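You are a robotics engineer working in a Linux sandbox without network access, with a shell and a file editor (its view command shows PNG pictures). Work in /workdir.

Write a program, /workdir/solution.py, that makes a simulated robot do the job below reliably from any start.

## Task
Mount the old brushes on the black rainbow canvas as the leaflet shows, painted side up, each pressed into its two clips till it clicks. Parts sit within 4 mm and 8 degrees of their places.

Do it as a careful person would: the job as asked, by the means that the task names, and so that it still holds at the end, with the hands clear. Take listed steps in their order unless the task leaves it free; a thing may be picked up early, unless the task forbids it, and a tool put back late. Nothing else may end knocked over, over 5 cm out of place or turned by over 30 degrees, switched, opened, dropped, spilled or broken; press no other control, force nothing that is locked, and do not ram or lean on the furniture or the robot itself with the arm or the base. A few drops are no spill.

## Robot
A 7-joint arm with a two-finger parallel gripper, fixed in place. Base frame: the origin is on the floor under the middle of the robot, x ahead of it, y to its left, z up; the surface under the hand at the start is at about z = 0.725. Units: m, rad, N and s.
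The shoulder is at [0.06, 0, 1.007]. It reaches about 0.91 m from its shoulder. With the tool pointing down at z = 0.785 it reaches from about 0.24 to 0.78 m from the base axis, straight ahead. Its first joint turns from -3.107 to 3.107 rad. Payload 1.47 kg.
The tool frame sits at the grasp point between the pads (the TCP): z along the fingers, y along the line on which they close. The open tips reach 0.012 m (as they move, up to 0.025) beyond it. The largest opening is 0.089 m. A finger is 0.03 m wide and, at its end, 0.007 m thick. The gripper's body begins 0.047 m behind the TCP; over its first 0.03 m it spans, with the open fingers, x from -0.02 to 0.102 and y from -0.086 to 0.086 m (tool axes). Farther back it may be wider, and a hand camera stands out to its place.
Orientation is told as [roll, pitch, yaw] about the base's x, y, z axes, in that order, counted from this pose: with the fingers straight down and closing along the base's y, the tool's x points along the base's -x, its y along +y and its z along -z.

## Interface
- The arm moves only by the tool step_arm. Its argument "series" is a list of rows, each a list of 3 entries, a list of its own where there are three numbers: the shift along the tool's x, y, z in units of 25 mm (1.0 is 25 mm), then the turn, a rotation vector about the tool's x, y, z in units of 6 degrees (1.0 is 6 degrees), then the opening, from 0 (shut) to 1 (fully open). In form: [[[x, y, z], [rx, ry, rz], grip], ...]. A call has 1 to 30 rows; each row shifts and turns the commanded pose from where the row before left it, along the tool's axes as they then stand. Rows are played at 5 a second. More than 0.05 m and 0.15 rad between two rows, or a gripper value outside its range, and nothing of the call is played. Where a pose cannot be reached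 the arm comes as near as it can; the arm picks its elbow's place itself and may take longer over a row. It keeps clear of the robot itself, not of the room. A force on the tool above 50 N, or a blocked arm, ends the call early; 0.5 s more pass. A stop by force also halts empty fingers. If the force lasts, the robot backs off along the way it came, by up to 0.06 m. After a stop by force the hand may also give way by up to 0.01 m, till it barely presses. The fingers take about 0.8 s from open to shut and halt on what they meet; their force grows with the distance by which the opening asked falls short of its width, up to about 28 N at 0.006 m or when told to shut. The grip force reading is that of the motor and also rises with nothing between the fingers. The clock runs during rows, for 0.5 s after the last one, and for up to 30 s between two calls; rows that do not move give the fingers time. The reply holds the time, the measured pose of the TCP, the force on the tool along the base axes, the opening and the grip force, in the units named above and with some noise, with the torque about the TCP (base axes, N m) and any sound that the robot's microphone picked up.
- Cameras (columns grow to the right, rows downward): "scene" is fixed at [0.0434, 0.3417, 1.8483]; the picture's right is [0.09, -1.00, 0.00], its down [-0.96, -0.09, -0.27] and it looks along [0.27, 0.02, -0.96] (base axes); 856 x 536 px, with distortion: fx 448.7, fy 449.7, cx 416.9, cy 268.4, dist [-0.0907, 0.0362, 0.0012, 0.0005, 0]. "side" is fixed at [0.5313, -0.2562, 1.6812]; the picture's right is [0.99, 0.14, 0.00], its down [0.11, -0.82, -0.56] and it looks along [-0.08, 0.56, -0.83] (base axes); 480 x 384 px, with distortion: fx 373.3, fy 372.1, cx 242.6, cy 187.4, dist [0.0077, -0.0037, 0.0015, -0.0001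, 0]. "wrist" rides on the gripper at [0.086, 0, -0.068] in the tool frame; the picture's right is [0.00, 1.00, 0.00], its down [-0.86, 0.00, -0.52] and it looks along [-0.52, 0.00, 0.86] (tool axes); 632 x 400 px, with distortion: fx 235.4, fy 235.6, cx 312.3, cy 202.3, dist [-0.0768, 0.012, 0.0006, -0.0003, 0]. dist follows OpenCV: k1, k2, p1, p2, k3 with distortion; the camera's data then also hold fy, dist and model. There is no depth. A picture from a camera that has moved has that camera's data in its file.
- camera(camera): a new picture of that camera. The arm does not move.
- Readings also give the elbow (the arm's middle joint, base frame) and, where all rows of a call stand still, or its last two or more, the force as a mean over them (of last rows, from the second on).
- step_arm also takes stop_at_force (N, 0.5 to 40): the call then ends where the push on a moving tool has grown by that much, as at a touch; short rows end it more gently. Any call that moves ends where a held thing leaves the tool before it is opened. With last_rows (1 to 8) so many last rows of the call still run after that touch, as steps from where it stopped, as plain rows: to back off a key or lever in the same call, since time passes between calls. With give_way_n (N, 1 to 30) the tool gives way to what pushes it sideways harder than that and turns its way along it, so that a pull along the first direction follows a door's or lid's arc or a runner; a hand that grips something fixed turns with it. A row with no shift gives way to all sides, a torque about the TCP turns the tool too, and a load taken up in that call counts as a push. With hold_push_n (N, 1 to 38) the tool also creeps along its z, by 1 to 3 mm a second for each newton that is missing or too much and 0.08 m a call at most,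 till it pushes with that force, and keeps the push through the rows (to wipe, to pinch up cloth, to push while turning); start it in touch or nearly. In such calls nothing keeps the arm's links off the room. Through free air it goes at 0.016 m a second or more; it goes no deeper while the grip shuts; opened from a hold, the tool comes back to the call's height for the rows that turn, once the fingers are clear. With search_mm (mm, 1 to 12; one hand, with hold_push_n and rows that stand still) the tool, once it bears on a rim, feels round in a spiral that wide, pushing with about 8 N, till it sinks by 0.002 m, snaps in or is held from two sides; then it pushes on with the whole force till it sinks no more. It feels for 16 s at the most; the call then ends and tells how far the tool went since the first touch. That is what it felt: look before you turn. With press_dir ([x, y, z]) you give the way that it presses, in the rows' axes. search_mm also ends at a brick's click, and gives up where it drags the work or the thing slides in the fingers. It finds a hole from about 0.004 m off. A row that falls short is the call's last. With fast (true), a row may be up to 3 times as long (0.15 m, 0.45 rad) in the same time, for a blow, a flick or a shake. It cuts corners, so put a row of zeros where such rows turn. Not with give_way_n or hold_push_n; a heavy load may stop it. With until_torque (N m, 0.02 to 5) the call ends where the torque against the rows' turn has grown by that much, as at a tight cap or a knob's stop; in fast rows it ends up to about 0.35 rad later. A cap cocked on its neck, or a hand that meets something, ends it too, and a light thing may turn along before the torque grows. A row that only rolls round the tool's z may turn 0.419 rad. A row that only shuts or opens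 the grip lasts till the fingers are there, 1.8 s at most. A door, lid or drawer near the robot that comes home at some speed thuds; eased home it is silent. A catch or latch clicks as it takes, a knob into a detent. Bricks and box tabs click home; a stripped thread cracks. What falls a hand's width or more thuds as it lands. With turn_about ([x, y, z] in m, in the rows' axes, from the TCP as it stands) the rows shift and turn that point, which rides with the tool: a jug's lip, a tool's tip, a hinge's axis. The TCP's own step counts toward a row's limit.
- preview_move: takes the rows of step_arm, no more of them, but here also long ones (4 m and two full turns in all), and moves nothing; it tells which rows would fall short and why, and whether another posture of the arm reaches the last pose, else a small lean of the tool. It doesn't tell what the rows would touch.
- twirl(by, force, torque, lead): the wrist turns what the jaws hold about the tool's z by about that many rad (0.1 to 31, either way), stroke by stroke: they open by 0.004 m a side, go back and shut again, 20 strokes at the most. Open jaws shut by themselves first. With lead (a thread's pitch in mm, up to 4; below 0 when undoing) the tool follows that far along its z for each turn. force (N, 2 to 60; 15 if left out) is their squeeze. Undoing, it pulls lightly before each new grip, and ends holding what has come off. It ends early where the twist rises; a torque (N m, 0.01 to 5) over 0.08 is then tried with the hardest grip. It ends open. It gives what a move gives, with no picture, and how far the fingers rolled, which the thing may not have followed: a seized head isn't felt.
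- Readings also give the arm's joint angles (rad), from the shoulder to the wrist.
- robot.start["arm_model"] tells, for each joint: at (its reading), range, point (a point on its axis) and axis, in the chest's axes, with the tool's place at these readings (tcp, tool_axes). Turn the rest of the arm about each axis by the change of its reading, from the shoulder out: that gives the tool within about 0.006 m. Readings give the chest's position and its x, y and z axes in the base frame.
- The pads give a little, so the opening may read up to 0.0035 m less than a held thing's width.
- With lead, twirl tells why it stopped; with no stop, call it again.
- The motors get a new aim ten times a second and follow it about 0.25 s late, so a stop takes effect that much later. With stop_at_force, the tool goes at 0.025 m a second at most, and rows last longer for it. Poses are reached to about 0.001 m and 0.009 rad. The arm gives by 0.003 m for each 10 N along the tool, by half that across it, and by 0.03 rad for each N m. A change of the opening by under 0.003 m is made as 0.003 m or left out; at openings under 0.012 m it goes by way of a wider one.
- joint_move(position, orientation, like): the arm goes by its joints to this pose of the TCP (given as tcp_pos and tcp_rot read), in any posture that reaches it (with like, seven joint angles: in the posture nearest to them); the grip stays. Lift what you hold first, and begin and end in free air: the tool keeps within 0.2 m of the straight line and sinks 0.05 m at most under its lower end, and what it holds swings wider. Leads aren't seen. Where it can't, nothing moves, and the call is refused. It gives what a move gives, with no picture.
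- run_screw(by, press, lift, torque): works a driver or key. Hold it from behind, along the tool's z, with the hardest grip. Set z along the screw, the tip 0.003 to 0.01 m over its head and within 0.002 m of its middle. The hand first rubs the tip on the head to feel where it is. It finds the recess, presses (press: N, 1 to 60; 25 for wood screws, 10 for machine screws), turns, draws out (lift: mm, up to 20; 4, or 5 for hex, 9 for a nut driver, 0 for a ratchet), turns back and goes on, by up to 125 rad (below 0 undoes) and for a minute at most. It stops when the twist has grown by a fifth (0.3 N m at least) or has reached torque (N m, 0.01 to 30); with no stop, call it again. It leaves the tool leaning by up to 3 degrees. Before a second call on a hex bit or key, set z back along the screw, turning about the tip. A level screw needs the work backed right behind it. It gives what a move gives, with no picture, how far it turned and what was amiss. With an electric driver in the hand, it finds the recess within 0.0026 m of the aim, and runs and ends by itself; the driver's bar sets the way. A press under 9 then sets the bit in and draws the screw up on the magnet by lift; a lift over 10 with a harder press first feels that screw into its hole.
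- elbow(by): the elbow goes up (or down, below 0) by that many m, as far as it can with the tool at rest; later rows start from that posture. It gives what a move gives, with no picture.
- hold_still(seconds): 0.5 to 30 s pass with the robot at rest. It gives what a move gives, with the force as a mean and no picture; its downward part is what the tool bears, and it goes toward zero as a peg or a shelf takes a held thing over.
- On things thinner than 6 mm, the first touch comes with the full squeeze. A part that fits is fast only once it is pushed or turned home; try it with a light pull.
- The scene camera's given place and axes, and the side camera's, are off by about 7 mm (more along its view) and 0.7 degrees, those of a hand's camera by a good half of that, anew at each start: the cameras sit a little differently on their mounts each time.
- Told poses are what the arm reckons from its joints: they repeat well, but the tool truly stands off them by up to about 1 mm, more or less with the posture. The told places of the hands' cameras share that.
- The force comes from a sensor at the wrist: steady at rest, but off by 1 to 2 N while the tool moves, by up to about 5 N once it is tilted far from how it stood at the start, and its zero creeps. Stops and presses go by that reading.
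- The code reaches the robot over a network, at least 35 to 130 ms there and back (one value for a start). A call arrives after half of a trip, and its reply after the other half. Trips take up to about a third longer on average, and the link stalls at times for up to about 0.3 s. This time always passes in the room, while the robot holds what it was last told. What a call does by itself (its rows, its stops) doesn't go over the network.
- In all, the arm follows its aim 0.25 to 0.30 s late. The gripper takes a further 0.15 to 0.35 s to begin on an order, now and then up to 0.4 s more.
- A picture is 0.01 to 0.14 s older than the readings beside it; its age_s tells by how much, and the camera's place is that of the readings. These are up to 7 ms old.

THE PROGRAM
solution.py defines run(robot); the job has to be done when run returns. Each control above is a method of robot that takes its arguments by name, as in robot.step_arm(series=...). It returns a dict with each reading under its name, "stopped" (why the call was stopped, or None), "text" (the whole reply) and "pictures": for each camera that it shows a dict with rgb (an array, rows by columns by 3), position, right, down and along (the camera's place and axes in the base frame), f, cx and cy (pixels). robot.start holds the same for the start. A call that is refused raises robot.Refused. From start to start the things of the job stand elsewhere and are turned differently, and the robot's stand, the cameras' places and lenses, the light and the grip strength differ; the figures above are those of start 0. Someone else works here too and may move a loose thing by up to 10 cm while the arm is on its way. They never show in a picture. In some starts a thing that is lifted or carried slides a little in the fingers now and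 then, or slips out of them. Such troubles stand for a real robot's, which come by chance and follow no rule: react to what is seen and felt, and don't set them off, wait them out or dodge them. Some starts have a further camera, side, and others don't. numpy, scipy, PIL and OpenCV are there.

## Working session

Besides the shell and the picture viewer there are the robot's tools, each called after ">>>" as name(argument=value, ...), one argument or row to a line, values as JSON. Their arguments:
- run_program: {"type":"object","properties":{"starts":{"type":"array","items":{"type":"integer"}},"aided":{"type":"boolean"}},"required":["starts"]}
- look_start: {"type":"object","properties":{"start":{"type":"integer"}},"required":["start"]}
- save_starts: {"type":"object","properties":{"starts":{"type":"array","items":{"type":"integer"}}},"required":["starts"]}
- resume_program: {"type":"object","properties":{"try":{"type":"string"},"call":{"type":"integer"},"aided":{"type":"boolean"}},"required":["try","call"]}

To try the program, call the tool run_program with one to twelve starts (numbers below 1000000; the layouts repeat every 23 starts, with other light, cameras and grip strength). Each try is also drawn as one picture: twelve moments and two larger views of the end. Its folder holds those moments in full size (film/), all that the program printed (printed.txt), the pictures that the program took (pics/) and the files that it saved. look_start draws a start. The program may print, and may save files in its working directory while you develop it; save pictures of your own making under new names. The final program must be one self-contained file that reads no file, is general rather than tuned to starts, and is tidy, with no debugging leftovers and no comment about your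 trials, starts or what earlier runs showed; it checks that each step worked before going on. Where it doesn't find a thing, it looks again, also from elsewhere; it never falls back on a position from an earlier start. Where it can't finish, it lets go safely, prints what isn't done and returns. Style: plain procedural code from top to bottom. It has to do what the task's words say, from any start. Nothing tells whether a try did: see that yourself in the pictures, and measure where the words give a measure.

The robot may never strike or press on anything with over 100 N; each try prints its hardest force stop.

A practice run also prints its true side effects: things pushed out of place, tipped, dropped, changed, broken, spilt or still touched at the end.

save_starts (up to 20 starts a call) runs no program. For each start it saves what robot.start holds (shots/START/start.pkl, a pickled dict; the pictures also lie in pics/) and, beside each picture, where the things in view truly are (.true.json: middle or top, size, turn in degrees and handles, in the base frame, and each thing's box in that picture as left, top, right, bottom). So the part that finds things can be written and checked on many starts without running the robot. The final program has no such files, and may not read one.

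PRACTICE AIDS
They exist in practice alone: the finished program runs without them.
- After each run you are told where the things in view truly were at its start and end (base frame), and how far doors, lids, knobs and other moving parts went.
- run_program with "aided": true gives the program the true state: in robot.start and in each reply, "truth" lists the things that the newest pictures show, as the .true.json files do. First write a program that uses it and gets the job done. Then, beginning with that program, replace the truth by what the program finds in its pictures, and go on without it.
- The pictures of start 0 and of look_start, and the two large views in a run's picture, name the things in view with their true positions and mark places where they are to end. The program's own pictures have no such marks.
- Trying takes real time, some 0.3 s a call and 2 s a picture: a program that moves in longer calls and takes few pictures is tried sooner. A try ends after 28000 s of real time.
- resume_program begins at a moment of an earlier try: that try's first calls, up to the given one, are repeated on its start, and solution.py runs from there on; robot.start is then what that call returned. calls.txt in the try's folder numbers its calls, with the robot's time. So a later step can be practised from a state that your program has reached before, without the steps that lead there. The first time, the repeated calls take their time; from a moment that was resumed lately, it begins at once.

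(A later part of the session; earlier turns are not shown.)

>>> run_program(
  starts=[100,101,102,103,104,105,106,107,108,109,110,111],
)

```text
start 100: the program ran to its end; ended at 741 s after 484 calls; force stops 0; side effects: none; picture: runs/021_start100/film.png
truly, at the start (base frame, m): black rainbow canvas middle [0.397, 0.232, 0.744], turned -45.0 degrees; flat green brush middle [0.26, 0.687, 0.731], turned -137.0 degrees; pointed green brush middle [0.185, 0.492, 0.749], turned 52.0 degrees; flat yellow brush middle [0.099, 0.384, 0.749], turned 52.0 degrees; pointed yellow brush middle [0.644, -0.02, 0.749], turned -138.0 degrees; pointed orange brush middle [0.822, 0.172, 0.731], turned -133.0 degrees; flat orange brush middle [0.239, 0.567, 0.749], turned 52.0 degrees; flat red brush middle [0.213, 0.529, 0.749], turned 52.0 degrees; pointed red brush middle [0.158, 0.455, 0.749], turned 52.0 degrees; flat pink brush middle [0.748, 0.07, 0.749], turned -138.0 degrees; pointed pink brush middle [0.581, -0.147, 0.731], turned -113.0 degrees; pointed purple brush middle [0.79, 0.156, 0.731], turned -132.0 degrees; flat purple brush middle [0.682, 0.006, 0.749], turned -138.0 degrees; pointed blue brush middle [0.267, 0.603, 0.749], turned 52.0 degrees; flat blue brush middle [0.612, -0.054, 0.749], turned -138.0 degrees; brush rest middle [0.181, 0.495, 0.735], turned -38.0 degrees
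truly, at the end (base frame, m): black rainbow canvas middle [0.417, 0.226, 0.744], turned -45.0 degrees; flat green brush middle [0.294, 0.352, 0.757], turned -45.0 degrees; pointed green brush middle [0.31, 0.33, 0.757], turned -45.0 degrees; flat yellow brush middle [0.328, 0.31, 0.757], turned -46.0 degrees; pointed yellow brush middle [0.339, 0.282, 0.757], turned -45.0 degrees; pointed orange brush middle [0.362, 0.267, 0.757], turned -46.0 degrees; flat orange brush middle [0.383, 0.25, 0.757], turned -45.0 degrees; flat red brush middle [0.407, 0.236, 0.757], turned -45.0 degrees; pointed red brush middle [0.423, 0.213, 0.757], turned -45.0 degrees; flat pink brush middle [0.437, 0.189, 0.757], turned -46.0 degrees; pointed pink brush middle [0.456, 0.17, 0.757], turned -46.0 degrees; pointed purple brush middle [0.486, 0.162, 0.757], turned -45.0 degrees; flat purple brush middle [0.497, 0.135, 0.757], turned -45.0 degrees; pointed blue brush middle [0.52, 0.119, 0.757], turned -45.0 degrees; flat blue brush middle [0.533, 0.094, 0.757], turned -45.0 degrees; brush picture leaflet middle [0.588, 0.437, 0.858], turned -49.0 degrees

start 101: the program ran to its end; ended at 757 s after 516 calls; force stops 0; side effects: none; picture: runs/021_start101/film.png
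truly, at the start (base frame, m): black rainbow canvas middle [0.435, -0.115, 0.744], turned -90.0 degrees; flat green brush middle [0.339, 0.253, 0.749], turned -2.0 degrees; pointed green brush middle [0.431, 0.246, 0.749], turned -2.0 degrees; flat yellow brush middle [0.264, 0.266, 0.731], turned 177.0 degrees; pointed yellow brush middle [0.45, -0.445, 0.75], turned 175.0 degrees; pointed orange brush middle [0.674, -0.527, 0.731], turned 157.0 degrees; flat orange brush middle [0.523, 0.246, 0.749], turned -2.0 degrees; flat red brush middle [0.654, 0.239, 0.731], turned -22.0 degrees; pointed red brush middle [0.474, 0.288, 0.747], turned 0.0 degrees; flat pink brush middle [0.587, -0.487, 0.749], turned 171.0 degrees; pointed pink brush middle [0.36, -0.447, 0.749], turned 171.0 degrees; pointed purple brush middle [0.54, -0.49, 0.749], turned 171.0 degrees; flat purple brush middle [0.495, -0.476, 0.749], turned 171.0 degrees; pointed blue brush middle [0.569, 0.246, 0.749], turned -2.0 degrees; flat blue brush middle [0.405, -0.459, 0.749], turned 171.0 degrees
truly, at the end (base frame, m): black rainbow canvas middle [0.434, -0.121, 0.744], turned -90.0 degrees; flat green brush middle [0.435, 0.054, 0.757], turned -90.0 degrees; pointed green brush middle [0.431, 0.027, 0.757], turned -90.0 degrees; flat yellow brush middle [0.43, 0.0, 0.757], turned -90.0 degrees; pointed yellow brush middle [0.418, -0.027, 0.757], turned -90.0 degrees; pointed orange brush middle [0.424, -0.054, 0.757], turned -90.0 degrees; flat orange brush middle [0.427, -0.081, 0.757], turned -90.0 degrees; flat red brush middle [0.434, -0.108, 0.757], turned -90.0 degrees; pointed red brush middle [0.429, -0.135, 0.757], turned -90.0 degrees; flat pink brush middle [0.423, -0.162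, 0.757], turned -90.0 degrees; pointed pink brush middle [0.423, -0.189, 0.757], turned -90.0 degrees; pointed purple brush middle [0.438, -0.216, 0.757], turned -90.0 degrees; flat purple brush middle [0.427, -0.243, 0.757], turned -90.0 degrees; pointed blue brush middle [0.432, -0.27, 0.757], turned -90.0 degrees; flat blue brush middle [0.424, -0.297, 0.757], turned -90.0 degrees; brush picture leaflet middle [0.712, -0.156, 0.858], turned -88.0 degrees

start 102: the program ran to its end; ended at 736 s after 483 calls; force stops 0; side effects: none; picture: runs/021_start102/film.png
truly, at the start (base frame, m): black rainbow canvas middle [0.39, 0.297, 0.744], turned -42.0 degrees; flat green brush middle [0.08, 0.467, 0.749], turned 65.0 degrees; pointed green brush middle [0.123, 0.548, 0.749], turned 65.0 degrees; flat yellow brush middle [0.063, 0.423, 0.749], turned 65.0 degrees; pointed yellow brush middle [0.786, 0.083, 0.74], turned 45.0 degrees; pointed orange brush middle [0.801, 0.204, 0.731], turned 67.0 degrees; flat orange brush middle [0.159, 0.633, 0.749], turned 65.0 degrees; flat red brush middle [0.142, 0.59, 0.749], turned 65.0 degrees; pointed red brush middle [0.105, 0.505, 0.749], turned 65.0 degrees; flat pink brush middle [0.691, 0.124, 0.749], turned -134.0 degrees; pointed pink brush middle [0.529, -0.04, 0.749], turned -134.0 degrees; pointed purple brush middle [0.667, 0.083, 0.749], turned -134.0 degrees; flat purple brush middle [0.423, 0.007, 0.731], turned -139.0 degrees; pointed blue brush middle [0.288, 0.654, 0.731], turned -133.0 degrees; flat blue brush middle [0.564, -0.01, 0.749], turned -134.0 degrees; brush picture leaflet middle [0.589, 0.498, 0.858], turned -45.0 degrees
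truly, at the end (base frame, m): black rainbow canvas middle [0.391, 0.297, 0.744], turned -41.0 degrees; flat green brush middle [0.259, 0.413, 0.757], turned -42.0 degrees; pointed green brush middle [0.277, 0.392, 0.757], turned -42.0 degrees; flat yellow brush middle [0.296, 0.374, 0.757], turned -41.0 degrees; pointed yellow brush middle [0.309, 0.347, 0.757], turned -41.0 degrees; pointed orange brush middle [0.333, 0.334, 0.757], turned -41.0 degrees; flat orange brush middle [0.356, 0.318, 0.757], turned -41.0 degrees; flat red brush middle [0.38, 0.305, 0.757], turned -42.0 degrees; pointed red brush middle [0.398, 0.284, 0.757], turned -41.0 degrees; flat pink brush middle [0.414, 0.261, 0.757], turned -42.0 degrees; pointed pink brush middle [0.434, 0.244, 0.757], turned -42.0 degrees; pointed purple brush middle [0.464, 0.237, 0.757], turned -41.0 degrees; flat purple brush middle [0.477, 0.211, 0.757], turned -42.0 degrees; pointed blue brush middle [0.501, 0.197, 0.757], turned -42.0 degrees; flat blue brush middle [0.516, 0.173, 0.757], turned -41.0 degrees; brush picture leaflet middle [0.589, 0.498, 0.858], turned -45.0 degrees

start 103: the program ran to its end; ended at 596 s after 419 calls; force stops 0; side effects: none; picture: runs/021_start103/film.png
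truly, at the start (base frame, m): black rainbow canvas middle [0.379, 0.373, 0.744], turned -44.0 degrees; flat green brush middle [-0.011, 0.59, 0.74], turned 50.0 degrees; pointed green brush middle [0.152, 0.632, 0.749], turned 47.0 degrees; flat yellow brush middle [0.061, 0.44, 0.731], turned 43.0 degrees; pointed yellow brush middle [0.574, 0.12, 0.749], turned -140.0 degrees; pointed orange brush middle [0.718, 0.235, 0.749], turned -140.0 degrees; flat orange brush middle [0.212, 0.702, 0.749], turned 47.0 degrees; flat red brush middle [0.183, 0.666, 0.749], turned 47.0 degrees; pointed red brush middle [0.1, 0.585, 0.749], turned -141.0 degrees; flat pink brush middle [0.791, 0.27, 0.731], turned -157.0 degrees; pointed pink brush middle [0.555, -0.019, 0.741], turned -150.0 degrees; pointed purple brush middle [0.653, 0.169, 0.749], turned -140.0 degrees; flat purple brush middle [0.613, 0.145, 0.749], turned -140.0 degrees; pointed blue brush middle [0.243, 0.736, 0.749], turned 47.0 degrees; flat blue brush middle [0.541, 0.088, 0.749], turned -140.0 degrees; brush rest middle [0.617, 0.14, 0.735], turned -50.0 degrees
truly, at the end (base frame, m): black rainbow canvas middle [0.377, 0.372, 0.744], turned -43.0 degrees; flat green brush middle [0.25, 0.492, 0.757], turned -44.0 degrees; pointed green brush middle [0.267, 0.471, 0.757], turned -43.0 degrees; flat yellow brush middle [0.286, 0.452, 0.757], turned -44.0 degrees; pointed yellow brush middle [0.297, 0.425, 0.757], turned -44.0 degrees; pointed orange brush middle [0.321, 0.411, 0.757], turned -43.0 degrees; flat orange brush middle [0.343, 0.394, 0.757], turned -43.0 degrees; flat red brush middle [0.367, 0.38, 0.757], turned -44.0 degrees; pointed red brush middle [0.384, 0.359, 0.757],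 turned -43.0 degrees; flat pink brush middle [0.399, 0.336, 0.757], turned -43.0 degrees; pointed pink brush middle [0.419, 0.317, 0.757], turned -43.0 degrees; pointed purple brush middle [0.449, 0.31, 0.757], turned -44.0 degrees; flat purple brush middle [0.461, 0.283, 0.757], turned -43.0 degrees; pointed blue brush middle [0.484, 0.268, 0.757], turned -44.0 degrees; flat blue brush middle [0.498, 0.244, 0.757], turned -43.0 degrees; brush picture leaflet middle [0.561, 0.574, 0.858], turned -44.0 degrees

start 104: the program ran to its end; ended at 590 s after 411 calls; force stops 0; side effects: none; picture: runs/021_start104/film.png
truly, at the start (base frame, m): black rainbow canvas middle [0.432, 0.263, 0.744], turned -47.0 degrees; flat green brush middle [0.111, 0.514, 0.749], turned 34.0 degrees; pointed green brush middle [0.189, 0.562, 0.749], turned 34.0 degrees; flat yellow brush middle [0.075, 0.485, 0.749], turned 34.0 degrees; pointed yellow brush middle [0.636, 0.007, 0.749], turned -139.0 degrees; pointed orange brush middle [0.835, 0.139, 0.74], turned 88.0 degrees; flat orange brush middle [0.263, 0.617, 0.749], turned 34.0 degrees; flat red brush middle [0.217, 0.592, 0.749], turned -152.0 degrees; pointed red brush middle [0.152, 0.535, 0.749], turned 34.0 degrees; flat pink brush middle [0.742, 0.096, 0.749], turned -139.0 degrees; pointed pink brush middle [0.567, -0.053, 0.749], turned -139.0 degrees; pointed purple brush middle [0.714, 0.057, 0.749], turned -139.0 degrees; flat purple brush middle [0.675, 0.033, 0.749], turned -139.0 degrees; pointed blue brush middle [0.337, 0.665, 0.731], turned 48.0 degrees; flat blue brush middle [0.503, -0.067, 0.731], turned 42.0 degrees; brush picture leaflet middle [0.627, 0.445, 0.858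], turned -49.0 degrees
truly, at the end (base frame, m): black rainbow canvas middle [0.441, 0.254, 0.744], turned -47.0 degrees; flat green brush middle [0.322, 0.383, 0.757], turned -47.0 degrees; pointed green brush middle [0.337, 0.361, 0.757], turned -47.0 degrees; flat yellow brush middle [0.355, 0.34, 0.757], turned -47.0 degrees; pointed yellow brush middle [0.364, 0.312, 0.757], turned -47.0 degrees; pointed orange brush middle [0.387, 0.297, 0.757], turned -48.0 degrees; flat orange brush middle [0.408, 0.279, 0.757], turned -48.0 degrees; flat red brush middle [0.431, 0.263, 0.757], turned -47.0 degrees; pointed red brush middle [0.446, 0.241, 0.757], turned -47.0 degrees; flat pink brush middle [0.46, 0.216, 0.757], turned -47.0 degrees; pointed pink brush middle [0.478, 0.197, 0.757], turned -47.0 degrees; pointed purple brush middle [0.507, 0.187, 0.757], turned -47.0 degrees; flat purple brush middle [0.518, 0.16, 0.757], turned -47.0 degrees; pointed blue brush middle [0.54, 0.143, 0.757], turned -47.0 degrees; flat blue brush middle [0.552, 0.118, 0.757], turned -48.0 degrees; brush picture leaflet middle [0.627, 0.445, 0.858], turned -49.0 degrees

start 105: the program ran to its end; ended at 739 s after 497 calls; force stops 0; side effects: none; picture: runs/021_start105/film.png
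truly, at the start (base frame, m): black rainbow canvas middle [0.412, 0.39, 0.744], turned -43.0 degrees; flat green brush middle [0.1, 0.569, 0.749], turned 46.0 degrees; pointed green brush middle [0.192, 0.332, 0.731], turned 38.0 degrees; flat yellow brush middle [0.07, 0.534, 0.749], turned 46.0 degrees; pointed yellow brush middle [0.63, 0.095, 0.749], turned -122.0 degrees; pointed orange brush middle [0.79, 0.266, 0.731], turned -143.0 degrees; flat orange brush middle [0.301, 0.783, 0.731], turned -136.0 degrees; flat red brush middle [0.199, 0.665, 0.749], turned 46.0 degrees; pointed red brush middle [0.137, 0.597, 0.749], turned 46.0 degrees; flat pink brush middle [0.705, 0.211, 0.749], turned -122.0 degrees; pointed pink brush middle [0.543, -0.026, 0.731], turned 68.0 degrees; pointed purple brush middle [0.69, 0.166, 0.749], turned -122.0 degrees; flat purple brush middle [0.66, 0.131, 0.749], turned -122.0 degrees; pointed blue brush middle [0.231, 0.739, 0.749], turned 27.0 degrees; flat blue brush middle [0.609, 0.054, 0.749], turned -122.0 degrees; brush rest middle [0.665, 0.128, 0.735], turned -32.0 degrees
truly, at the end (base frame, m): black rainbow canvas middle [0.406, 0.394, 0.744], turned -42.0 degrees; flat green brush middle [0.276, 0.512, 0.757], turned -42.0 degrees; pointed green brush middle [0.293, 0.491, 0.757], turned -42.0 degrees; flat yellow brush middle [0.313, 0.472, 0.757], turned -42.0 degrees; pointed yellow brush middle [0.325, 0.446, 0.757], turned -42.0 degrees; pointed orange brush middle [0.349, 0.432, 0.757], turned -43.0 degrees; flat orange brush middle [0.371, 0.416, 0.757], turned -42.0 degrees; flat red brush middle [0.395, 0.403, 0.757], turned -42.0 degrees; pointed red brush middle [0.413, 0.382, 0.757], turned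 -42.0 degrees; flat pink brush middle [0.428, 0.359, 0.757], turned -42.0 degrees; pointed pink brush middle [0.448, 0.341, 0.757], turned -42.0 degrees; pointed purple brush middle [0.479, 0.334, 0.757], turned -42.0 degrees; flat purple brush middle [0.491, 0.308, 0.757], turned -42.0 degrees; pointed blue brush middle [0.515, 0.293, 0.757], turned -42.0 degrees; flat blue brush middle [0.53, 0.269, 0.757], turned -42.0 degrees

start 106: the program ran to its end; ended at 570 s after 409 calls; force stops 0; side effects: none; picture: runs/021_start106/film.png
truly, at the start (base frame, m): black rainbow canvas middle [0.491, -0.015, 0.744], turned -90.0 degrees; flat green brush middle [0.306, 0.037, 0.731], turned 4.0 degrees; pointed green brush middle [0.509, 0.355, 0.749], turned -15.0 degrees; flat yellow brush middle [0.385, 0.423, 0.749], turned 0.0 degrees; pointed yellow brush middle [0.449, -0.421, 0.742], turned -5.0 degrees; pointed orange brush middle [0.619, -0.423, 0.742], turned 175.0 degrees; flat orange brush middle [0.599, 0.335, 0.749], turned -15.0 degrees; flat red brush middle [0.553, 0.344, 0.749], turned -15.0 degrees; pointed red brush middle [0.474, 0.457, 0.741], turned -16.0 degrees; flat pink brush middle [0.579, -0.34, 0.749], turned -180.0 degrees; pointed pink brush middle [0.349, -0.338, 0.749], turned -180.0 degrees; pointed purple brush middle [0.509, -0.345, 0.749], turned -7.0 degrees; flat purple brush middle [0.726, -0.343, 0.731], turned -157.0 degrees; pointed blue brush middle [0.683, 0.304, 0.731], turned -29.0 degrees; flat blue brush middle [0.395, -0.342, 0.749], turned -180.0 degrees; brush rest middle [0.487, -0.349, 0.735], turned -90.0 degrees
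truly, at the end (base frame, m): black rainbow canvas middle [0.488, -0.012, 0.744], turned -90.0 degrees; flat green brush middle [0.488, 0.163, 0.757], turned -89.0 degrees; pointed green brush middle [0.484, 0.136, 0.757], turned -90.0 degrees; flat yellow brush middle [0.483, 0.109, 0.757], turned -90.0 degrees; pointed yellow brush middle [0.471, 0.082, 0.757], turned -90.0 degrees; pointed orange brush middle [0.478, 0.055, 0.757], turned -90.0 degrees; flat orange brush middle [0.481, 0.028, 0.757], turned -90.0 degrees; flat red brush middle [0.487, 0.001, 0.757], turned -90.0 degrees; pointed red brush middle [0.483, -0.026, 0.757], turned -89.0 degrees; flat pink brush middle [0.477, -0.053, 0.757], turned -90.0 degrees; pointed pink brush middle [0.477, -0.08, 0.757], turned -89.0 degrees; pointed purple brush middle [0.492, -0.107, 0.757], turned -90.0 degrees; flat purple brush middle [0.482, -0.134, 0.757], turned -90.0 degrees; pointed blue brush middle [0.487, -0.161, 0.757], turned -90.0 degrees; flat blue brush middle [0.479, -0.188, 0.757], turned -90.0 degrees; brush picture leaflet middle [0.76, -0.016, 0.858], turned -88.0 degrees

start 107: the program ran to its end; ended at 657 s after 471 calls; force stops 0; side effects: none; picture: runs/021_start107/film.png
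truly, at the start (base frame, m): black rainbow canvas middle [0.37, 0.338, 0.744], turned -46.0 degrees; flat green brush middle [0.035, 0.515, 0.749], turned 51.0 degrees; pointed green brush middle [0.24, 0.731, 0.731], turned 30.0 degrees; flat yellow brush middle [0.008, 0.477, 0.749], turned 51.0 degrees; pointed yellow brush middle [0.563, 0.089, 0.749], turned -135.0 degrees; pointed orange brush middle [0.763, 0.281, 0.734], turned -33.0 degrees; flat orange brush middle [0.152, 0.656, 0.749], turned 51.0 degrees; flat red brush middle [0.125, 0.619, 0.749], turned 51.0 degrees; pointed red brush middle [0.069, 0.546, 0.749], turned 51.0 degrees; flat pink brush middle [0.783, 0.187, 0.731], turned 132.0 degrees; pointed pink brush middle [0.498, 0.024, 0.749], turned -135.0 degrees; pointed purple brush middle [0.638, 0.144, 0.749], turned -135.0 degrees; flat purple brush middle [0.6, 0.117, 0.749], turned -135.0 degrees; pointed blue brush middle [0.181, 0.692, 0.749], turned 51.0 degrees; flat blue brush middle [0.533, 0.054, 0.749], turned -135.0 degrees; brush rest middle [0.605, 0.113, 0.735], turned -45.0 degrees
truly, at the end (base frame, m): black rainbow canvas middle [0.369, 0.347, 0.744], turned -45.0 degrees; flat green brush middle [0.245, 0.471, 0.757], turned -45.0 degrees; pointed green brush middle [0.262, 0.449, 0.757], turned -45.0 degrees; flat yellow brush middle [0.28, 0.429, 0.757], turned -45.0 degrees; pointed yellow brush middle [0.291, 0.402, 0.757], turned -45.0 degrees; pointed orange brush middle [0.314, 0.388, 0.757], turned -45.0 degrees; flat orange brush middle [0.336, 0.371, 0.757], turned -45.0 degrees; flat red brush middle [0.359, 0.356, 0.757], turned -45.0 degrees; pointed red brush middle [0.375, 0.334, 0.757], turned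 -45.0 degrees; flat pink brush middle [0.39, 0.311, 0.757], turned -45.0 degrees; pointed pink brush middle [0.409, 0.292, 0.757], turned -45.0 degrees; pointed purple brush middle [0.439, 0.283, 0.757], turned -45.0 degrees; flat purple brush middle [0.451, 0.256, 0.757], turned -45.0 degrees; pointed blue brush middle [0.474, 0.241, 0.757], turned -45.0 degrees; flat blue brush middle [0.487, 0.216, 0.757], turned -45.0 degrees; brush picture leaflet middle [0.54, 0.519, 0.858], turned -45.0 degrees

start 108: the program ran to its end; ended at 656 s after 463 calls; force stops 0; side effects: none; picture: runs/021_start108/film.png
truly, at the start (base frame, m): black rainbow canvas middle [0.43, 0.249, 0.744], turned -44.0 degrees; flat green brush middle [0.15, 0.473, 0.749], turned 54.0 degrees; pointed green brush middle [0.208, 0.544, 0.749], turned 54.0 degrees; flat yellow brush middle [0.126, 0.433, 0.749], turned 54.0 degrees; pointed yellow brush middle [0.504, -0.081, 0.731], turned 51.0 degrees; pointed orange brush middle [0.835, 0.176, 0.731], turned -135.0 degrees; flat orange brush middle [0.26, 0.621, 0.749], turned 54.0 degrees; flat red brush middle [0.235, 0.582, 0.749], turned 54.0 degrees; pointed red brush middle [0.183, 0.506, 0.749], turned 54.0 degrees; flat pink brush middle [0.721, 0.083, 0.749], turned -133.0 degrees; pointed pink brush middle [0.563, -0.083, 0.749], turned -133.0 degrees; pointed purple brush middle [0.827, 0.122, 0.731], turned 46.0 degrees; flat purple brush middle [0.661, 0.014, 0.749], turned -133.0 degrees; pointed blue brush middle [0.334, 0.708, 0.735], turned -123.0 degrees; flat blue brush middle [0.659, -0.088, 0.743], turned -141.0 degrees; brush rest middle [0.665, 0.01, 0.735], turned -43.0 degrees
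truly, at the end (base frame, m): black rainbow canvas middle [0.43, 0.244, 0.744], turned -44.0 degrees; flat green brush middle [0.303, 0.365, 0.757], turned -44.0 degrees; pointed green brush middle [0.32, 0.344, 0.757], turned -44.0 degrees; flat yellow brush middle [0.339, 0.324, 0.757], turned -44.0 degrees; pointed yellow brush middle [0.35, 0.297, 0.757], turned -44.0 degrees; pointed orange brush middle [0.374, 0.283, 0.757], turned -44.0 degrees; flat orange brush middle [0.395, 0.267, 0.757], turned -44.0 degrees; flat red brush middle [0.419, 0.253, 0.757], turned -44.0 degrees; pointed red brush middle [0.436, 0.231, 0.757], turned -44.0 degrees; flat pink brush middle [0.451, 0.208, 0.757], turned -44.0 degrees; pointed pink brush middle [0.471, 0.189, 0.757], turned -44.0 degrees; pointed purple brush middle [0.501, 0.182, 0.757], turned -44.0 degrees; flat purple brush middle [0.513, 0.155, 0.757], turned -44.0 degrees; pointed blue brush middle [0.536, 0.14, 0.757], turned -44.0 degrees; flat blue brush middle [0.55, 0.116, 0.757], turned -44.0 degrees; brush picture leaflet middle [0.602, 0.453, 0.858], turned -49.0 degrees

start 109: the program ran to its end; ended at 805 s after 539 calls; force stops 0; side effects: none; picture: runs/021_start109/film.png
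truly, at the start (base frame, m): black rainbow canvas middle [0.455, 0.038, 0.744], turned -90.0 degrees; flat green brush middle [0.412, 0.355, 0.749], turned 7.0 degrees; pointed green brush middle [0.504, 0.362, 0.749], turned 7.0 degrees; flat yellow brush middle [0.464, 0.38, 0.749], turned 2.0 degrees; pointed yellow brush middle [0.264, -0.183, 0.731], turned -180.0 degrees; pointed orange brush middle [0.689, -0.389, 0.731], turned -81.0 degrees; flat orange brush middle [0.653, 0.465, 0.731], turned 62.0 degrees; flat red brush middle [0.529, 0.441, 0.742], turned 7.0 degrees; pointed red brush middle [0.265, 0.215, 0.731], turned 175.0 degrees; flat pink brush middle [0.71, -0.281, 0.731], turned -112.0 degrees; pointed pink brush middle [0.344, -0.283, 0.749], turned 172.0 degrees; pointed purple brush middle [0.524, -0.323, 0.749], turned 172.0 degrees; flat purple brush middle [0.48, -0.309, 0.749], turned 172.0 degrees; pointed blue brush middle [0.733, 0.355, 0.735], turned 86.0 degrees; flat blue brush middle [0.389, -0.294, 0.749], turned 172.0 degrees; brush picture leaflet middle [0.71, 0.057, 0.858], turned -91.0 degrees
truly, at the end (base frame, m): black rainbow canvas middle [0.454, 0.036, 0.744], turned -90.0 degrees; flat green brush middle [0.455, 0.212, 0.757], turned -90.0 degrees; pointed green brush middle [0.451, 0.185, 0.757], turned -90.0 degrees; flat yellow brush middle [0.45, 0.158, 0.757], turned -91.0 degrees; pointed yellow brush middle [0.438, 0.131, 0.757], turned -90.0 degrees; pointed orange brush middle [0.445, 0.104, 0.757], turned -90.0 degrees; flat orange brush middle [0.447, 0.077, 0.757], turned -90.0 degrees; flat red brush middle [0.454, 0.05, 0.757], turned -90.0 degrees; pointed red brush middle [0.449, 0.023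, 0.757], turned -90.0 degrees; flat pink brush middle [0.443, -0.004, 0.757], turned -90.0 degrees; pointed pink brush middle [0.443, -0.031, 0.757], turned -91.0 degrees; pointed purple brush middle [0.458, -0.058, 0.757], turned -90.0 degrees; flat purple brush middle [0.447, -0.085, 0.757], turned -90.0 degrees; pointed blue brush middle [0.452, -0.112, 0.757], turned -90.0 degrees; flat blue brush middle [0.444, -0.139, 0.757], turned -90.0 degrees; brush picture leaflet middle [0.71, 0.057, 0.858], turned -91.0 degrees

start 110: the program ran to its end; ended at 677 s after 448 calls; force stops 0; side effects: none; picture: runs/021_start110/film.png
truly, at the start (base frame, m): black rainbow canvas middle [0.443, 0.133, 0.744], turned -87.0 degrees; flat green brush middle [0.399, 0.518, 0.743], turned 11.0 degrees; pointed green brush middle [0.459, 0.465, 0.749], turned 8.0 degrees; flat yellow brush middle [0.305, 0.489, 0.747], turned 15.0 degrees; pointed yellow brush middle [0.255, -0.028, 0.731], turned 175.0 degrees; pointed orange brush middle [0.67, -0.193, 0.735], turned 77.0 degrees; flat orange brush middle [0.55, 0.48, 0.749], turned 8.0 degrees; flat red brush middle [0.505, 0.472, 0.749], turned 8.0 degrees; pointed red brush middle [0.252, 0.263, 0.731], turned 8.0 degrees; flat pink brush middle [0.648, -0.283, 0.739], turned -122.0 degrees; pointed pink brush middle [0.322, -0.196, 0.749], turned 177.0 degrees; pointed purple brush middle [0.504, -0.22, 0.749], turned 177.0 degrees; flat purple brush middle [0.418, -0.214, 0.749], turned 0.0 degrees; pointed blue brush middle [0.674, 0.53, 0.731], turned 73.0 degrees; flat blue brush middle [0.367, -0.203, 0.749], turned 177.0 degrees; brush rest middle [0.459, 0.47, 0.735], turned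 -82.0 degrees
truly, at the end (base frame, m): black rainbow canvas middle [0.449, 0.134, 0.744], turned -87.0 degrees; flat green brush middle [0.44, 0.309, 0.757], turned -87.0 degrees; pointed green brush middle [0.437, 0.283, 0.757], turned -87.0 degrees; flat yellow brush middle [0.438, 0.255, 0.757], turned -87.0 degrees; pointed yellow brush middle [0.427, 0.228, 0.757], turned -87.0 degrees; pointed orange brush middle [0.435, 0.201, 0.757], turned -87.0 degrees; flat orange brush middle [0.44, 0.174, 0.757], turned -87.0 degrees; flat red brush middle [0.447, 0.148, 0.757], turned -87.0 degrees; pointed red brush middle [0.445, 0.121, 0.757], turned -87.0 degrees; flat pink brush middle [0.44, 0.093, 0.757], turned -87.0 degrees; pointed pink brush middle [0.441, 0.066, 0.757], turned -87.0 degrees; pointed purple brush middle [0.458, 0.04, 0.757], turned -87.0 degrees; flat purple brush middle [0.448, 0.012, 0.757], turned -87.0 degrees; pointed blue brush middle [0.455, -0.014, 0.757], turned -87.0 degrees; flat blue brush middle [0.448, -0.042, 0.757], turned -87.0 degrees; brush picture leaflet middle [0.701, 0.092, 0.858], turned -90.0 degrees

start 111: the program ran to its end; ended at 642 s after 451 calls; force stops 0; side effects: none; picture: runs/021_start111/film.png
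truly, at the start (base frame, m): black rainbow canvas middle [0.533, 0.029, 0.744], turned -89.0 degrees; flat green brush middle [0.45, 0.415, 0.749], turned -13.0 degrees; pointed green brush middle [0.539, 0.391, 0.749], turned -13.0 degrees; flat yellow brush middle [0.395, 0.49, 0.743], turned 11.0 degrees; pointed yellow brush middle [0.494, -0.288, 0.749], turned 180.0 degrees; pointed orange brush middle [0.678, -0.293, 0.749], turned 180.0 degrees; flat orange brush middle [0.765, 0.363, 0.731], turned -51.0 degrees; flat red brush middle [0.584, 0.381, 0.749], turned -13.0 degrees; pointed red brush middle [0.494, 0.399, 0.749], turned -13.0 degrees; flat pink brush middle [0.632, -0.292, 0.749], turned 180.0 degrees; pointed pink brush middle [0.346, -0.169, 0.731], turned 1.0 degrees; pointed purple brush middle [0.586, -0.302, 0.749], turned 180.0 degrees; flat purple brush middle [0.742, -0.313, 0.731], turned -166.0 degrees; pointed blue brush middle [0.675, 0.365, 0.749], turned -13.0 degrees; flat blue brush middle [0.448, -0.292, 0.749], turned 180.0 degrees; brush rest middle [0.54, -0.3, 0.735], turned -90.0 degrees
truly, at the end (base frame, m): black rainbow canvas middle [0.535, 0.032, 0.744], turned -88.0 degrees; flat green brush middle [0.529, 0.208, 0.757], turned -88.0 degrees; pointed green brush middle [0.526, 0.18, 0.757], turned -88.0 degrees; flat yellow brush middle [0.526, 0.153, 0.757], turned -88.0 degrees; pointed yellow brush middle [0.515, 0.126, 0.757], turned -88.0 degrees; pointed orange brush middle [0.523, 0.099, 0.757], turned -88.0 degrees; flat orange brush middle [0.527, 0.073, 0.757], turned -88.0 degrees; flat red brush middle [0.534, 0.046, 0.757], turned -88.0 degrees; pointed red brush middle [0.531, 0.019, 0.757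], turned -88.0 degrees; flat pink brush middle [0.526, -0.009, 0.757], turned -88.0 degrees; pointed pink brush middle [0.527, -0.036, 0.757], turned -88.0 degrees; pointed purple brush middle [0.543, -0.062, 0.757], turned -88.0 degrees; flat purple brush middle [0.533, -0.09, 0.757], turned -88.0 degrees; pointed blue brush middle [0.539, -0.116, 0.757], turned -88.0 degrees; flat blue brush middle [0.532, -0.144, 0.757], turned -88.0 degrees; brush picture leaflet middle [0.821, 0.032, 0.858], turned -90.0 degrees
```

```bash
cd /workdir && md5sum solution.py && cp solution.py solution_021.py && cp -r src src_021 && ls runs/021_start100 && ls runs/021_start100/pics | tail -4 && cat runs/021_start*/printed.txt | head; head -5 runs/021_start100/calls.txt; tail -3 runs/021_start100/calls.txt
cat > ends.py <<'E'
import sys,glob,cv2,numpy as np,json
tiles=[]
for d in sys.argv[1:]:
    f=sorted(glob.glob(d+'/pics/*wrist*.png')+glob.glob(d+'/pics/*wrist*.jpg'))[-1]
    im=cv2.imread(f)[25:245,166:466]
    im=cv2.resize(im,None,fx=1.55,fy=1.55,interpolation=cv2.INTER_CUBIC)
    cv2.putText(im,d.split('start')[-1],(4,18),0,0.6,(0,0,255),2);tiles.append(im)
while len(tiles)%3: tiles.append(0*tiles[0])
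cv2.imwrite('/tmp/ends.png',np.vstack([np.hstack(tiles[i:i+3]) for i in range(0,len(tiles),3)]))
E
python ends.py runs/021_start*
```

```text
63610a682323954254cff21e4a0ea752  solution.py
calls.txt
film
film.png
pics
printed.txt
solution.py
521_wrist.json
521_wrist.png
532_wrist.json
532_wrist.png
1 2.7 s step_arm
2 7.8 s step_arm
3 9.1 s step_arm
4 9.2 s camera
5 13.2 s step_arm
482 738.9 s step_arm
483 739.0 s camera
484 740.6 s step_arm
```

View /tmp/ends.png

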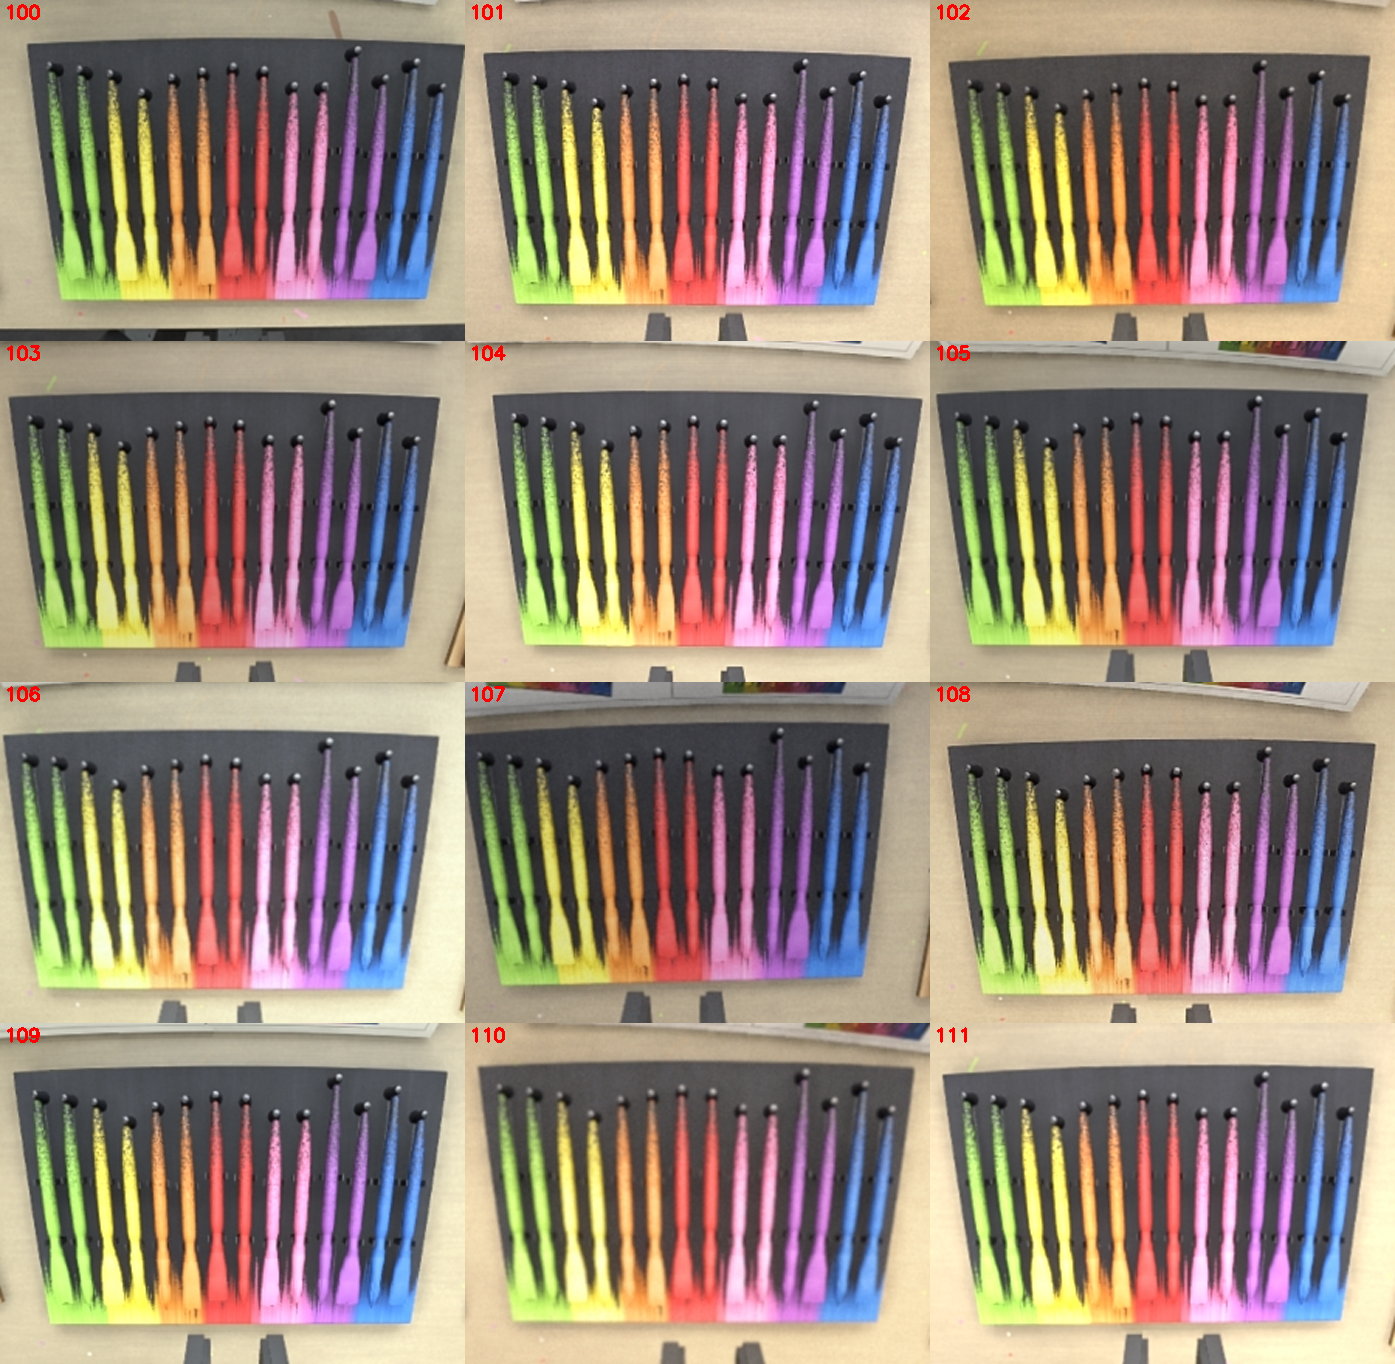

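>>> run_program(
  starts=[112,113,114,115,116,117,118,119,120,121,122],
)

```text
start 112: the simulator could not run this start; take another

start 113: the simulator could not run this start; take another

start 114: the simulator could not run this start; take another

start 115: the simulator could not run this start; take another

start 116: the simulator could not run this start; take another

start 117: the simulator could not run this start; take another

start 118: the simulator could not run this start; take another

start 119: the simulator could not run this start; take another

start 120: the simulator could not run this start; take another

start 121: the simulator could not run this start; take another

start 122: the simulator could not run this start; take another
```

```bash
cd /workdir && md5sum solution.py solution_021.py && df -h /workdir /tmp | tail -2 && free -g | head -2 && ls runs | tail -4
```

```text
63610a682323954254cff21e4a0ea752  solution.py
63610a682323954254cff21e4a0ea752  solution_021.py
/dev/vda        252G   12G   71G  14% /
/dev/vda        252G   12G   71G  14% /
               total        used        free      shared  buff/cache   available
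Mem:               3           0           3           0           0           3
022_start119
022_start120
022_start121
022_start122
```

>>> run_program(
  starts=[135,136,137,138],
)

```text
start 135: the program ran to its end; ended at 1323 s after 877 calls; force stops 1, the hardest at 50 N; side effects: none; picture: runs/023_start135/film.png
truly, at the start (base frame, m): black rainbow canvas middle [0.45, -0.112, 0.744], turned -90.0 degrees; flat green brush middle [0.331, 0.27, 0.749], turned -3.0 degrees; pointed green brush middle [0.429, 0.341, 0.742], turned 3.0 degrees; flat yellow brush middle [0.285, 0.269, 0.749], turned -3.0 degrees; pointed yellow brush middle [0.451, -0.46, 0.749], turned -178.0 degrees; pointed orange brush middle [0.635, -0.46, 0.749], turned -178.0 degrees; flat orange brush middle [0.515, 0.258, 0.749], turned -3.0 degrees; flat red brush middle [0.469, 0.258, 0.749], turned -3.0 degrees; pointed red brush middle [0.638, 0.274, 0.731], turned -36.0 degrees; flat pink brush middle [0.587, -0.45, 0.75], turned -169.0 degrees; pointed pink brush middle [0.314, -0.518, 0.731], turned 8.0 degrees; pointed purple brush middle [0.543, -0.471, 0.749], turned -178.0 degrees; flat purple brush middle [0.497, -0.465, 0.749], turned -178.0 degrees; pointed blue brush middle [0.561, 0.256, 0.749], turned -3.0 degrees; flat blue brush middle [0.405, -0.466, 0.749], turned -178.0 degrees; brush rest middle [0.423, 0.265, 0.735], turned -93.0 degrees
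truly, at the end (base frame, m): black rainbow canvas middle [0.446, -0.101, 0.744], turned -89.0 degrees; flat green brush middle [0.445, 0.074, 0.757], turned -90.0 degrees; pointed green brush middle [0.441, 0.047, 0.757], turned -90.0 degrees; flat yellow brush middle [0.44, 0.02, 0.757], turned -90.0 degrees; pointed yellow brush middle [0.429, -0.007, 0.757], turned -90.0 degrees; pointed orange brush middle [0.436, -0.034, 0.757], turned -90.0 degrees; flat orange brush middle [0.439, -0.061, 0.757], turned -90.0 degrees; flat red brush middle [0.446, -0.088, 0.757], turned -89.0 degrees; pointed red brush middle [0.442, -0.115, 0.757], turned -89.0 degrees; flat pink brush middle [0.435, -0.142, 0.757], turned -89.0 degrees; pointed pink brush middle [0.436, -0.169, 0.757], turned -90.0 degrees; pointed purple brush middle [0.451, -0.196, 0.757], turned -89.0 degrees; flat purple brush middle [0.441, -0.223, 0.757], turned -90.0 degrees; pointed blue brush middle [0.446, -0.25, 0.757], turned -89.0 degrees; flat blue brush middle [0.438, -0.277, 0.757], turned -89.0 degrees; brush picture leaflet middle [0.714, -0.094, 0.858], turned -89.0 degrees

start 136: the program ran to its end; ended at 581 s after 419 calls; force stops 0; side effects: none; picture: runs/023_start136/film.png
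truly, at the start (base frame, m): black rainbow canvas middle [0.443, 0.043, 0.744], turned -89.0 degrees; flat green brush middle [0.348, 0.377, 0.749], turned 4.0 degrees; pointed green brush middle [0.44, 0.379, 0.749], turned 4.0 degrees; flat yellow brush middle [0.302, 0.37, 0.749], turned 4.0 degrees; pointed yellow brush middle [0.392, -0.381, 0.742], turned 175.0 degrees; pointed orange brush middle [0.582, -0.303, 0.749], turned 179.0 degrees; flat orange brush middle [0.678, 0.376, 0.731], turned -30.0 degrees; flat red brush middle [0.502, 0.482, 0.739], turned 6.0 degrees; pointed red brush middle [0.396, 0.401, 0.749], turned 11.0 degrees; flat pink brush middle [0.673, -0.285, 0.731], turned 153.0 degrees; pointed pink brush middle [0.26, -0.315, 0.731], turned -3.0 degrees; pointed purple brush middle [0.529, -0.3, 0.75], turned 3.0 degrees; flat purple brush middle [0.444, -0.302, 0.749], turned 179.0 degrees; pointed blue brush middle [0.577, 0.393, 0.749], turned 4.0 degrees; flat blue brush middle [0.352, -0.299, 0.749], turned 179.0 degrees; brush rest middle [0.444, -0.308, 0.735], turned -91.0 degrees
truly, at the end (base frame, m): black rainbow canvas middle [0.446, 0.046, 0.744], turned -89.0 degrees; flat green brush middle [0.442, 0.221, 0.757], turned -89.0 degrees; pointed green brush middle [0.439, 0.194, 0.757], turned -89.0 degrees; flat yellow brush middle [0.439, 0.167, 0.757], turned -89.0 degrees; pointed yellow brush middle [0.428, 0.14, 0.757], turned -88.0 degrees; pointed orange brush middle [0.435, 0.113, 0.757], turned -89.0 degrees; flat orange brush middle [0.438, 0.086, 0.757], turned -89.0 degrees; flat red brush middle [0.445, 0.059, 0.757], turned -89.0 degrees; pointed red brush middle [0.442, 0.032, 0.757], turned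 -89.0 degrees; flat pink brush middle [0.436, 0.005, 0.757], turned -89.0 degrees; pointed pink brush middle [0.437, -0.022, 0.757], turned -89.0 degrees; pointed purple brush middle [0.453, -0.049, 0.757], turned -89.0 degrees; flat purple brush middle [0.442, -0.076, 0.757], turned -89.0 degrees; pointed blue brush middle [0.448, -0.103, 0.757], turned -89.0 degrees; flat blue brush middle [0.441, -0.13, 0.757], turned -89.0 degrees; brush picture leaflet middle [0.699, 0.033, 0.858], turned -93.0 degrees

start 137: the program ran to its end; ended at 624 s after 428 calls; force stops 0; side effects: none; picture: runs/023_start137/film.png
truly, at the start (base frame, m): black rainbow canvas middle [0.435, 0.035, 0.744], turned -90.0 degrees; flat green brush middle [0.339, 0.438, 0.747], turned -162.0 degrees; pointed green brush middle [0.448, 0.409, 0.749], turned 7.0 degrees; flat yellow brush middle [0.26, 0.349, 0.731], turned 2.0 degrees; pointed yellow brush middle [0.409, -0.286, 0.749], turned -174.0 degrees; pointed orange brush middle [0.586, -0.223, 0.743], turned 3.0 degrees; flat orange brush middle [0.582, 0.453, 0.749], turned 9.0 degrees; flat red brush middle [0.494, 0.416, 0.749], turned 7.0 degrees; pointed red brush middle [0.403, 0.402, 0.749], turned 7.0 degrees; flat pink brush middle [0.532, -0.292, 0.749], turned 180.0 degrees; pointed pink brush middle [0.302, -0.288, 0.749], turned 180.0 degrees; pointed purple brush middle [0.486, -0.302, 0.749], turned 180.0 degrees; flat purple brush middle [0.639, -0.323, 0.731], turned -8.0 degrees; pointed blue brush middle [0.655, 0.364, 0.731], turned -169.0 degrees; flat blue brush middle [0.263, -0.352, 0.731], turned 178.0 degrees; brush picture leaflet middle [0.719, 0.035, 0.858], turned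 -90.0 degrees
truly, at the end (base frame, m): black rainbow canvas middle [0.436, 0.029, 0.744], turned -90.0 degrees; flat green brush middle [0.437, 0.204, 0.757], turned -90.0 degrees; pointed green brush middle [0.433, 0.177, 0.757], turned -90.0 degrees; flat yellow brush middle [0.432, 0.15, 0.757], turned -90.0 degrees; pointed yellow brush middle [0.42, 0.123, 0.757], turned -90.0 degrees; pointed orange brush middle [0.426, 0.096, 0.757], turned -90.0 degrees; flat orange brush middle [0.429, 0.069, 0.757], turned -90.0 degrees; flat red brush middle [0.436, 0.042, 0.757], turned -90.0 degrees; pointed red brush middle [0.431, 0.015, 0.757], turned -90.0 degrees; flat pink brush middle [0.425, -0.012, 0.757], turned -90.0 degrees; pointed pink brush middle [0.425, -0.039, 0.757], turned -90.0 degrees; pointed purple brush middle [0.44, -0.066, 0.757], turned -90.0 degrees; flat purple brush middle [0.429, -0.093, 0.757], turned -90.0 degrees; pointed blue brush middle [0.434, -0.12, 0.757], turned -90.0 degrees; flat blue brush middle [0.426, -0.147, 0.757], turned -90.0 degrees; brush picture leaflet middle [0.719, 0.035, 0.858], turned -90.0 degrees

start 138: the program ran to its end; ended at 702 s after 489 calls; force stops 0; side effects: none; picture: runs/023_start138/film.png
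truly, at the start (base frame, m): black rainbow canvas middle [0.394, 0.379, 0.744], turned -42.0 degrees; flat green brush middle [0.113, 0.56, 0.749], turned 51.0 degrees; pointed green brush middle [0.127, 0.689, 0.742], turned 27.0 degrees; flat yellow brush middle [0.086, 0.522, 0.749], turned 51.0 degrees; pointed yellow brush middle [0.599, 0.095, 0.749], turned -155.0 degrees; pointed orange brush middle [0.768, 0.168, 0.749], turned -155.0 degrees; flat orange brush middle [0.23, 0.701, 0.749], turned 51.0 degrees; flat red brush middle [0.166, 0.344, 0.731], turned -135.0 degrees; pointed red brush middle [0.147, 0.591, 0.749], turned 51.0 degrees; flat pink brush middle [0.726, 0.15, 0.749], turned -155.0 degrees; pointed pink brush middle [0.491, 0.024, 0.731], turned 35.0 degrees; pointed purple brush middle [0.772, 0.288, 0.731], turned 31.0 degrees; flat purple brush middle [0.643, 0.109, 0.749], turned -155.0 degrees; pointed blue brush middle [0.259, 0.737, 0.749], turned 51.0 degrees; flat blue brush middle [0.559, 0.072, 0.749], turned -155.0 degrees; brush rest middle [0.646, 0.104, 0.735], turned -65.0 degrees
truly, at the end (base frame, m): black rainbow canvas middle [0.398, 0.374, 0.744], turned -42.0 degrees; flat green brush middle [0.267, 0.491, 0.757], turned -42.0 degrees; pointed green brush middle [0.285, 0.471, 0.757], turned -42.0 degrees; flat yellow brush middle [0.304, 0.452, 0.757], turned -42.0 degrees; pointed yellow brush middle [0.316, 0.425, 0.757], turned -42.0 degrees; pointed orange brush middle [0.341, 0.412, 0.757], turned -42.0 degrees; flat orange brush middle [0.363, 0.396, 0.757], turned -42.0 degrees; flat red brush middle [0.387, 0.383, 0.757], turned -42.0 degrees; pointed red brush middle [0.405, 0.362, 0.757],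 turned -42.0 degrees; flat pink brush middle [0.421, 0.339, 0.757], turned -42.0 degrees; pointed pink brush middle [0.441, 0.321, 0.757], turned -42.0 degrees; pointed purple brush middle [0.471, 0.315, 0.757], turned -42.0 degrees; flat purple brush middle [0.484, 0.289, 0.757], turned -42.0 degrees; pointed blue brush middle [0.507, 0.274, 0.757], turned -42.0 degrees; flat blue brush middle [0.522, 0.25, 0.757], turned -42.0 degrees
```

```bash
cd /workdir && cat runs/023_start135/printed.txt; grep -v "step_arm$\|camera$" runs/023_start135/calls.txt | head -40; ls runs/023_start135/pics/*.png | wc -l; ls runs/023_start135/film; cat runs/023_start135/pics/$(ls runs/023_start135/pics | tail -2 | head -1) | tr -d ' \n' | cut -c1-600; echo; grep -v "step_arm$\|camera$" runs/021_start109/calls.txt | head
```

```text
3 9.3 s joint_move
212 310.0 s joint_move
559 839.7 s joint_move
185
00_0s.png
01_54s.png
02_100s.png
03_141s.png
04_223s.png
05_308s.png
06_481s.png
07_658s.png
08_810s.png
09_948s.png
10_1176s.png
11_1323s.png
{"position":[0.4802,-0.1115,1.1121],"right":[0.0102,-0.9999,0.0031],"down":[-0.9493,-0.0087,0.3141],"along":[-0.3141,-0.0062,-0.9494],"f":235.4,"cx":312.3,"cy":202.3,"fy":235.6,"dist":[-0.0768,0.012,0.0006,-0.0003,0],"model":"radial","age_s":0.092}

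3 9.3 s joint_move
74 146.7 s joint_move
258 420.1 s joint_move
424 648.2 s joint_move
```

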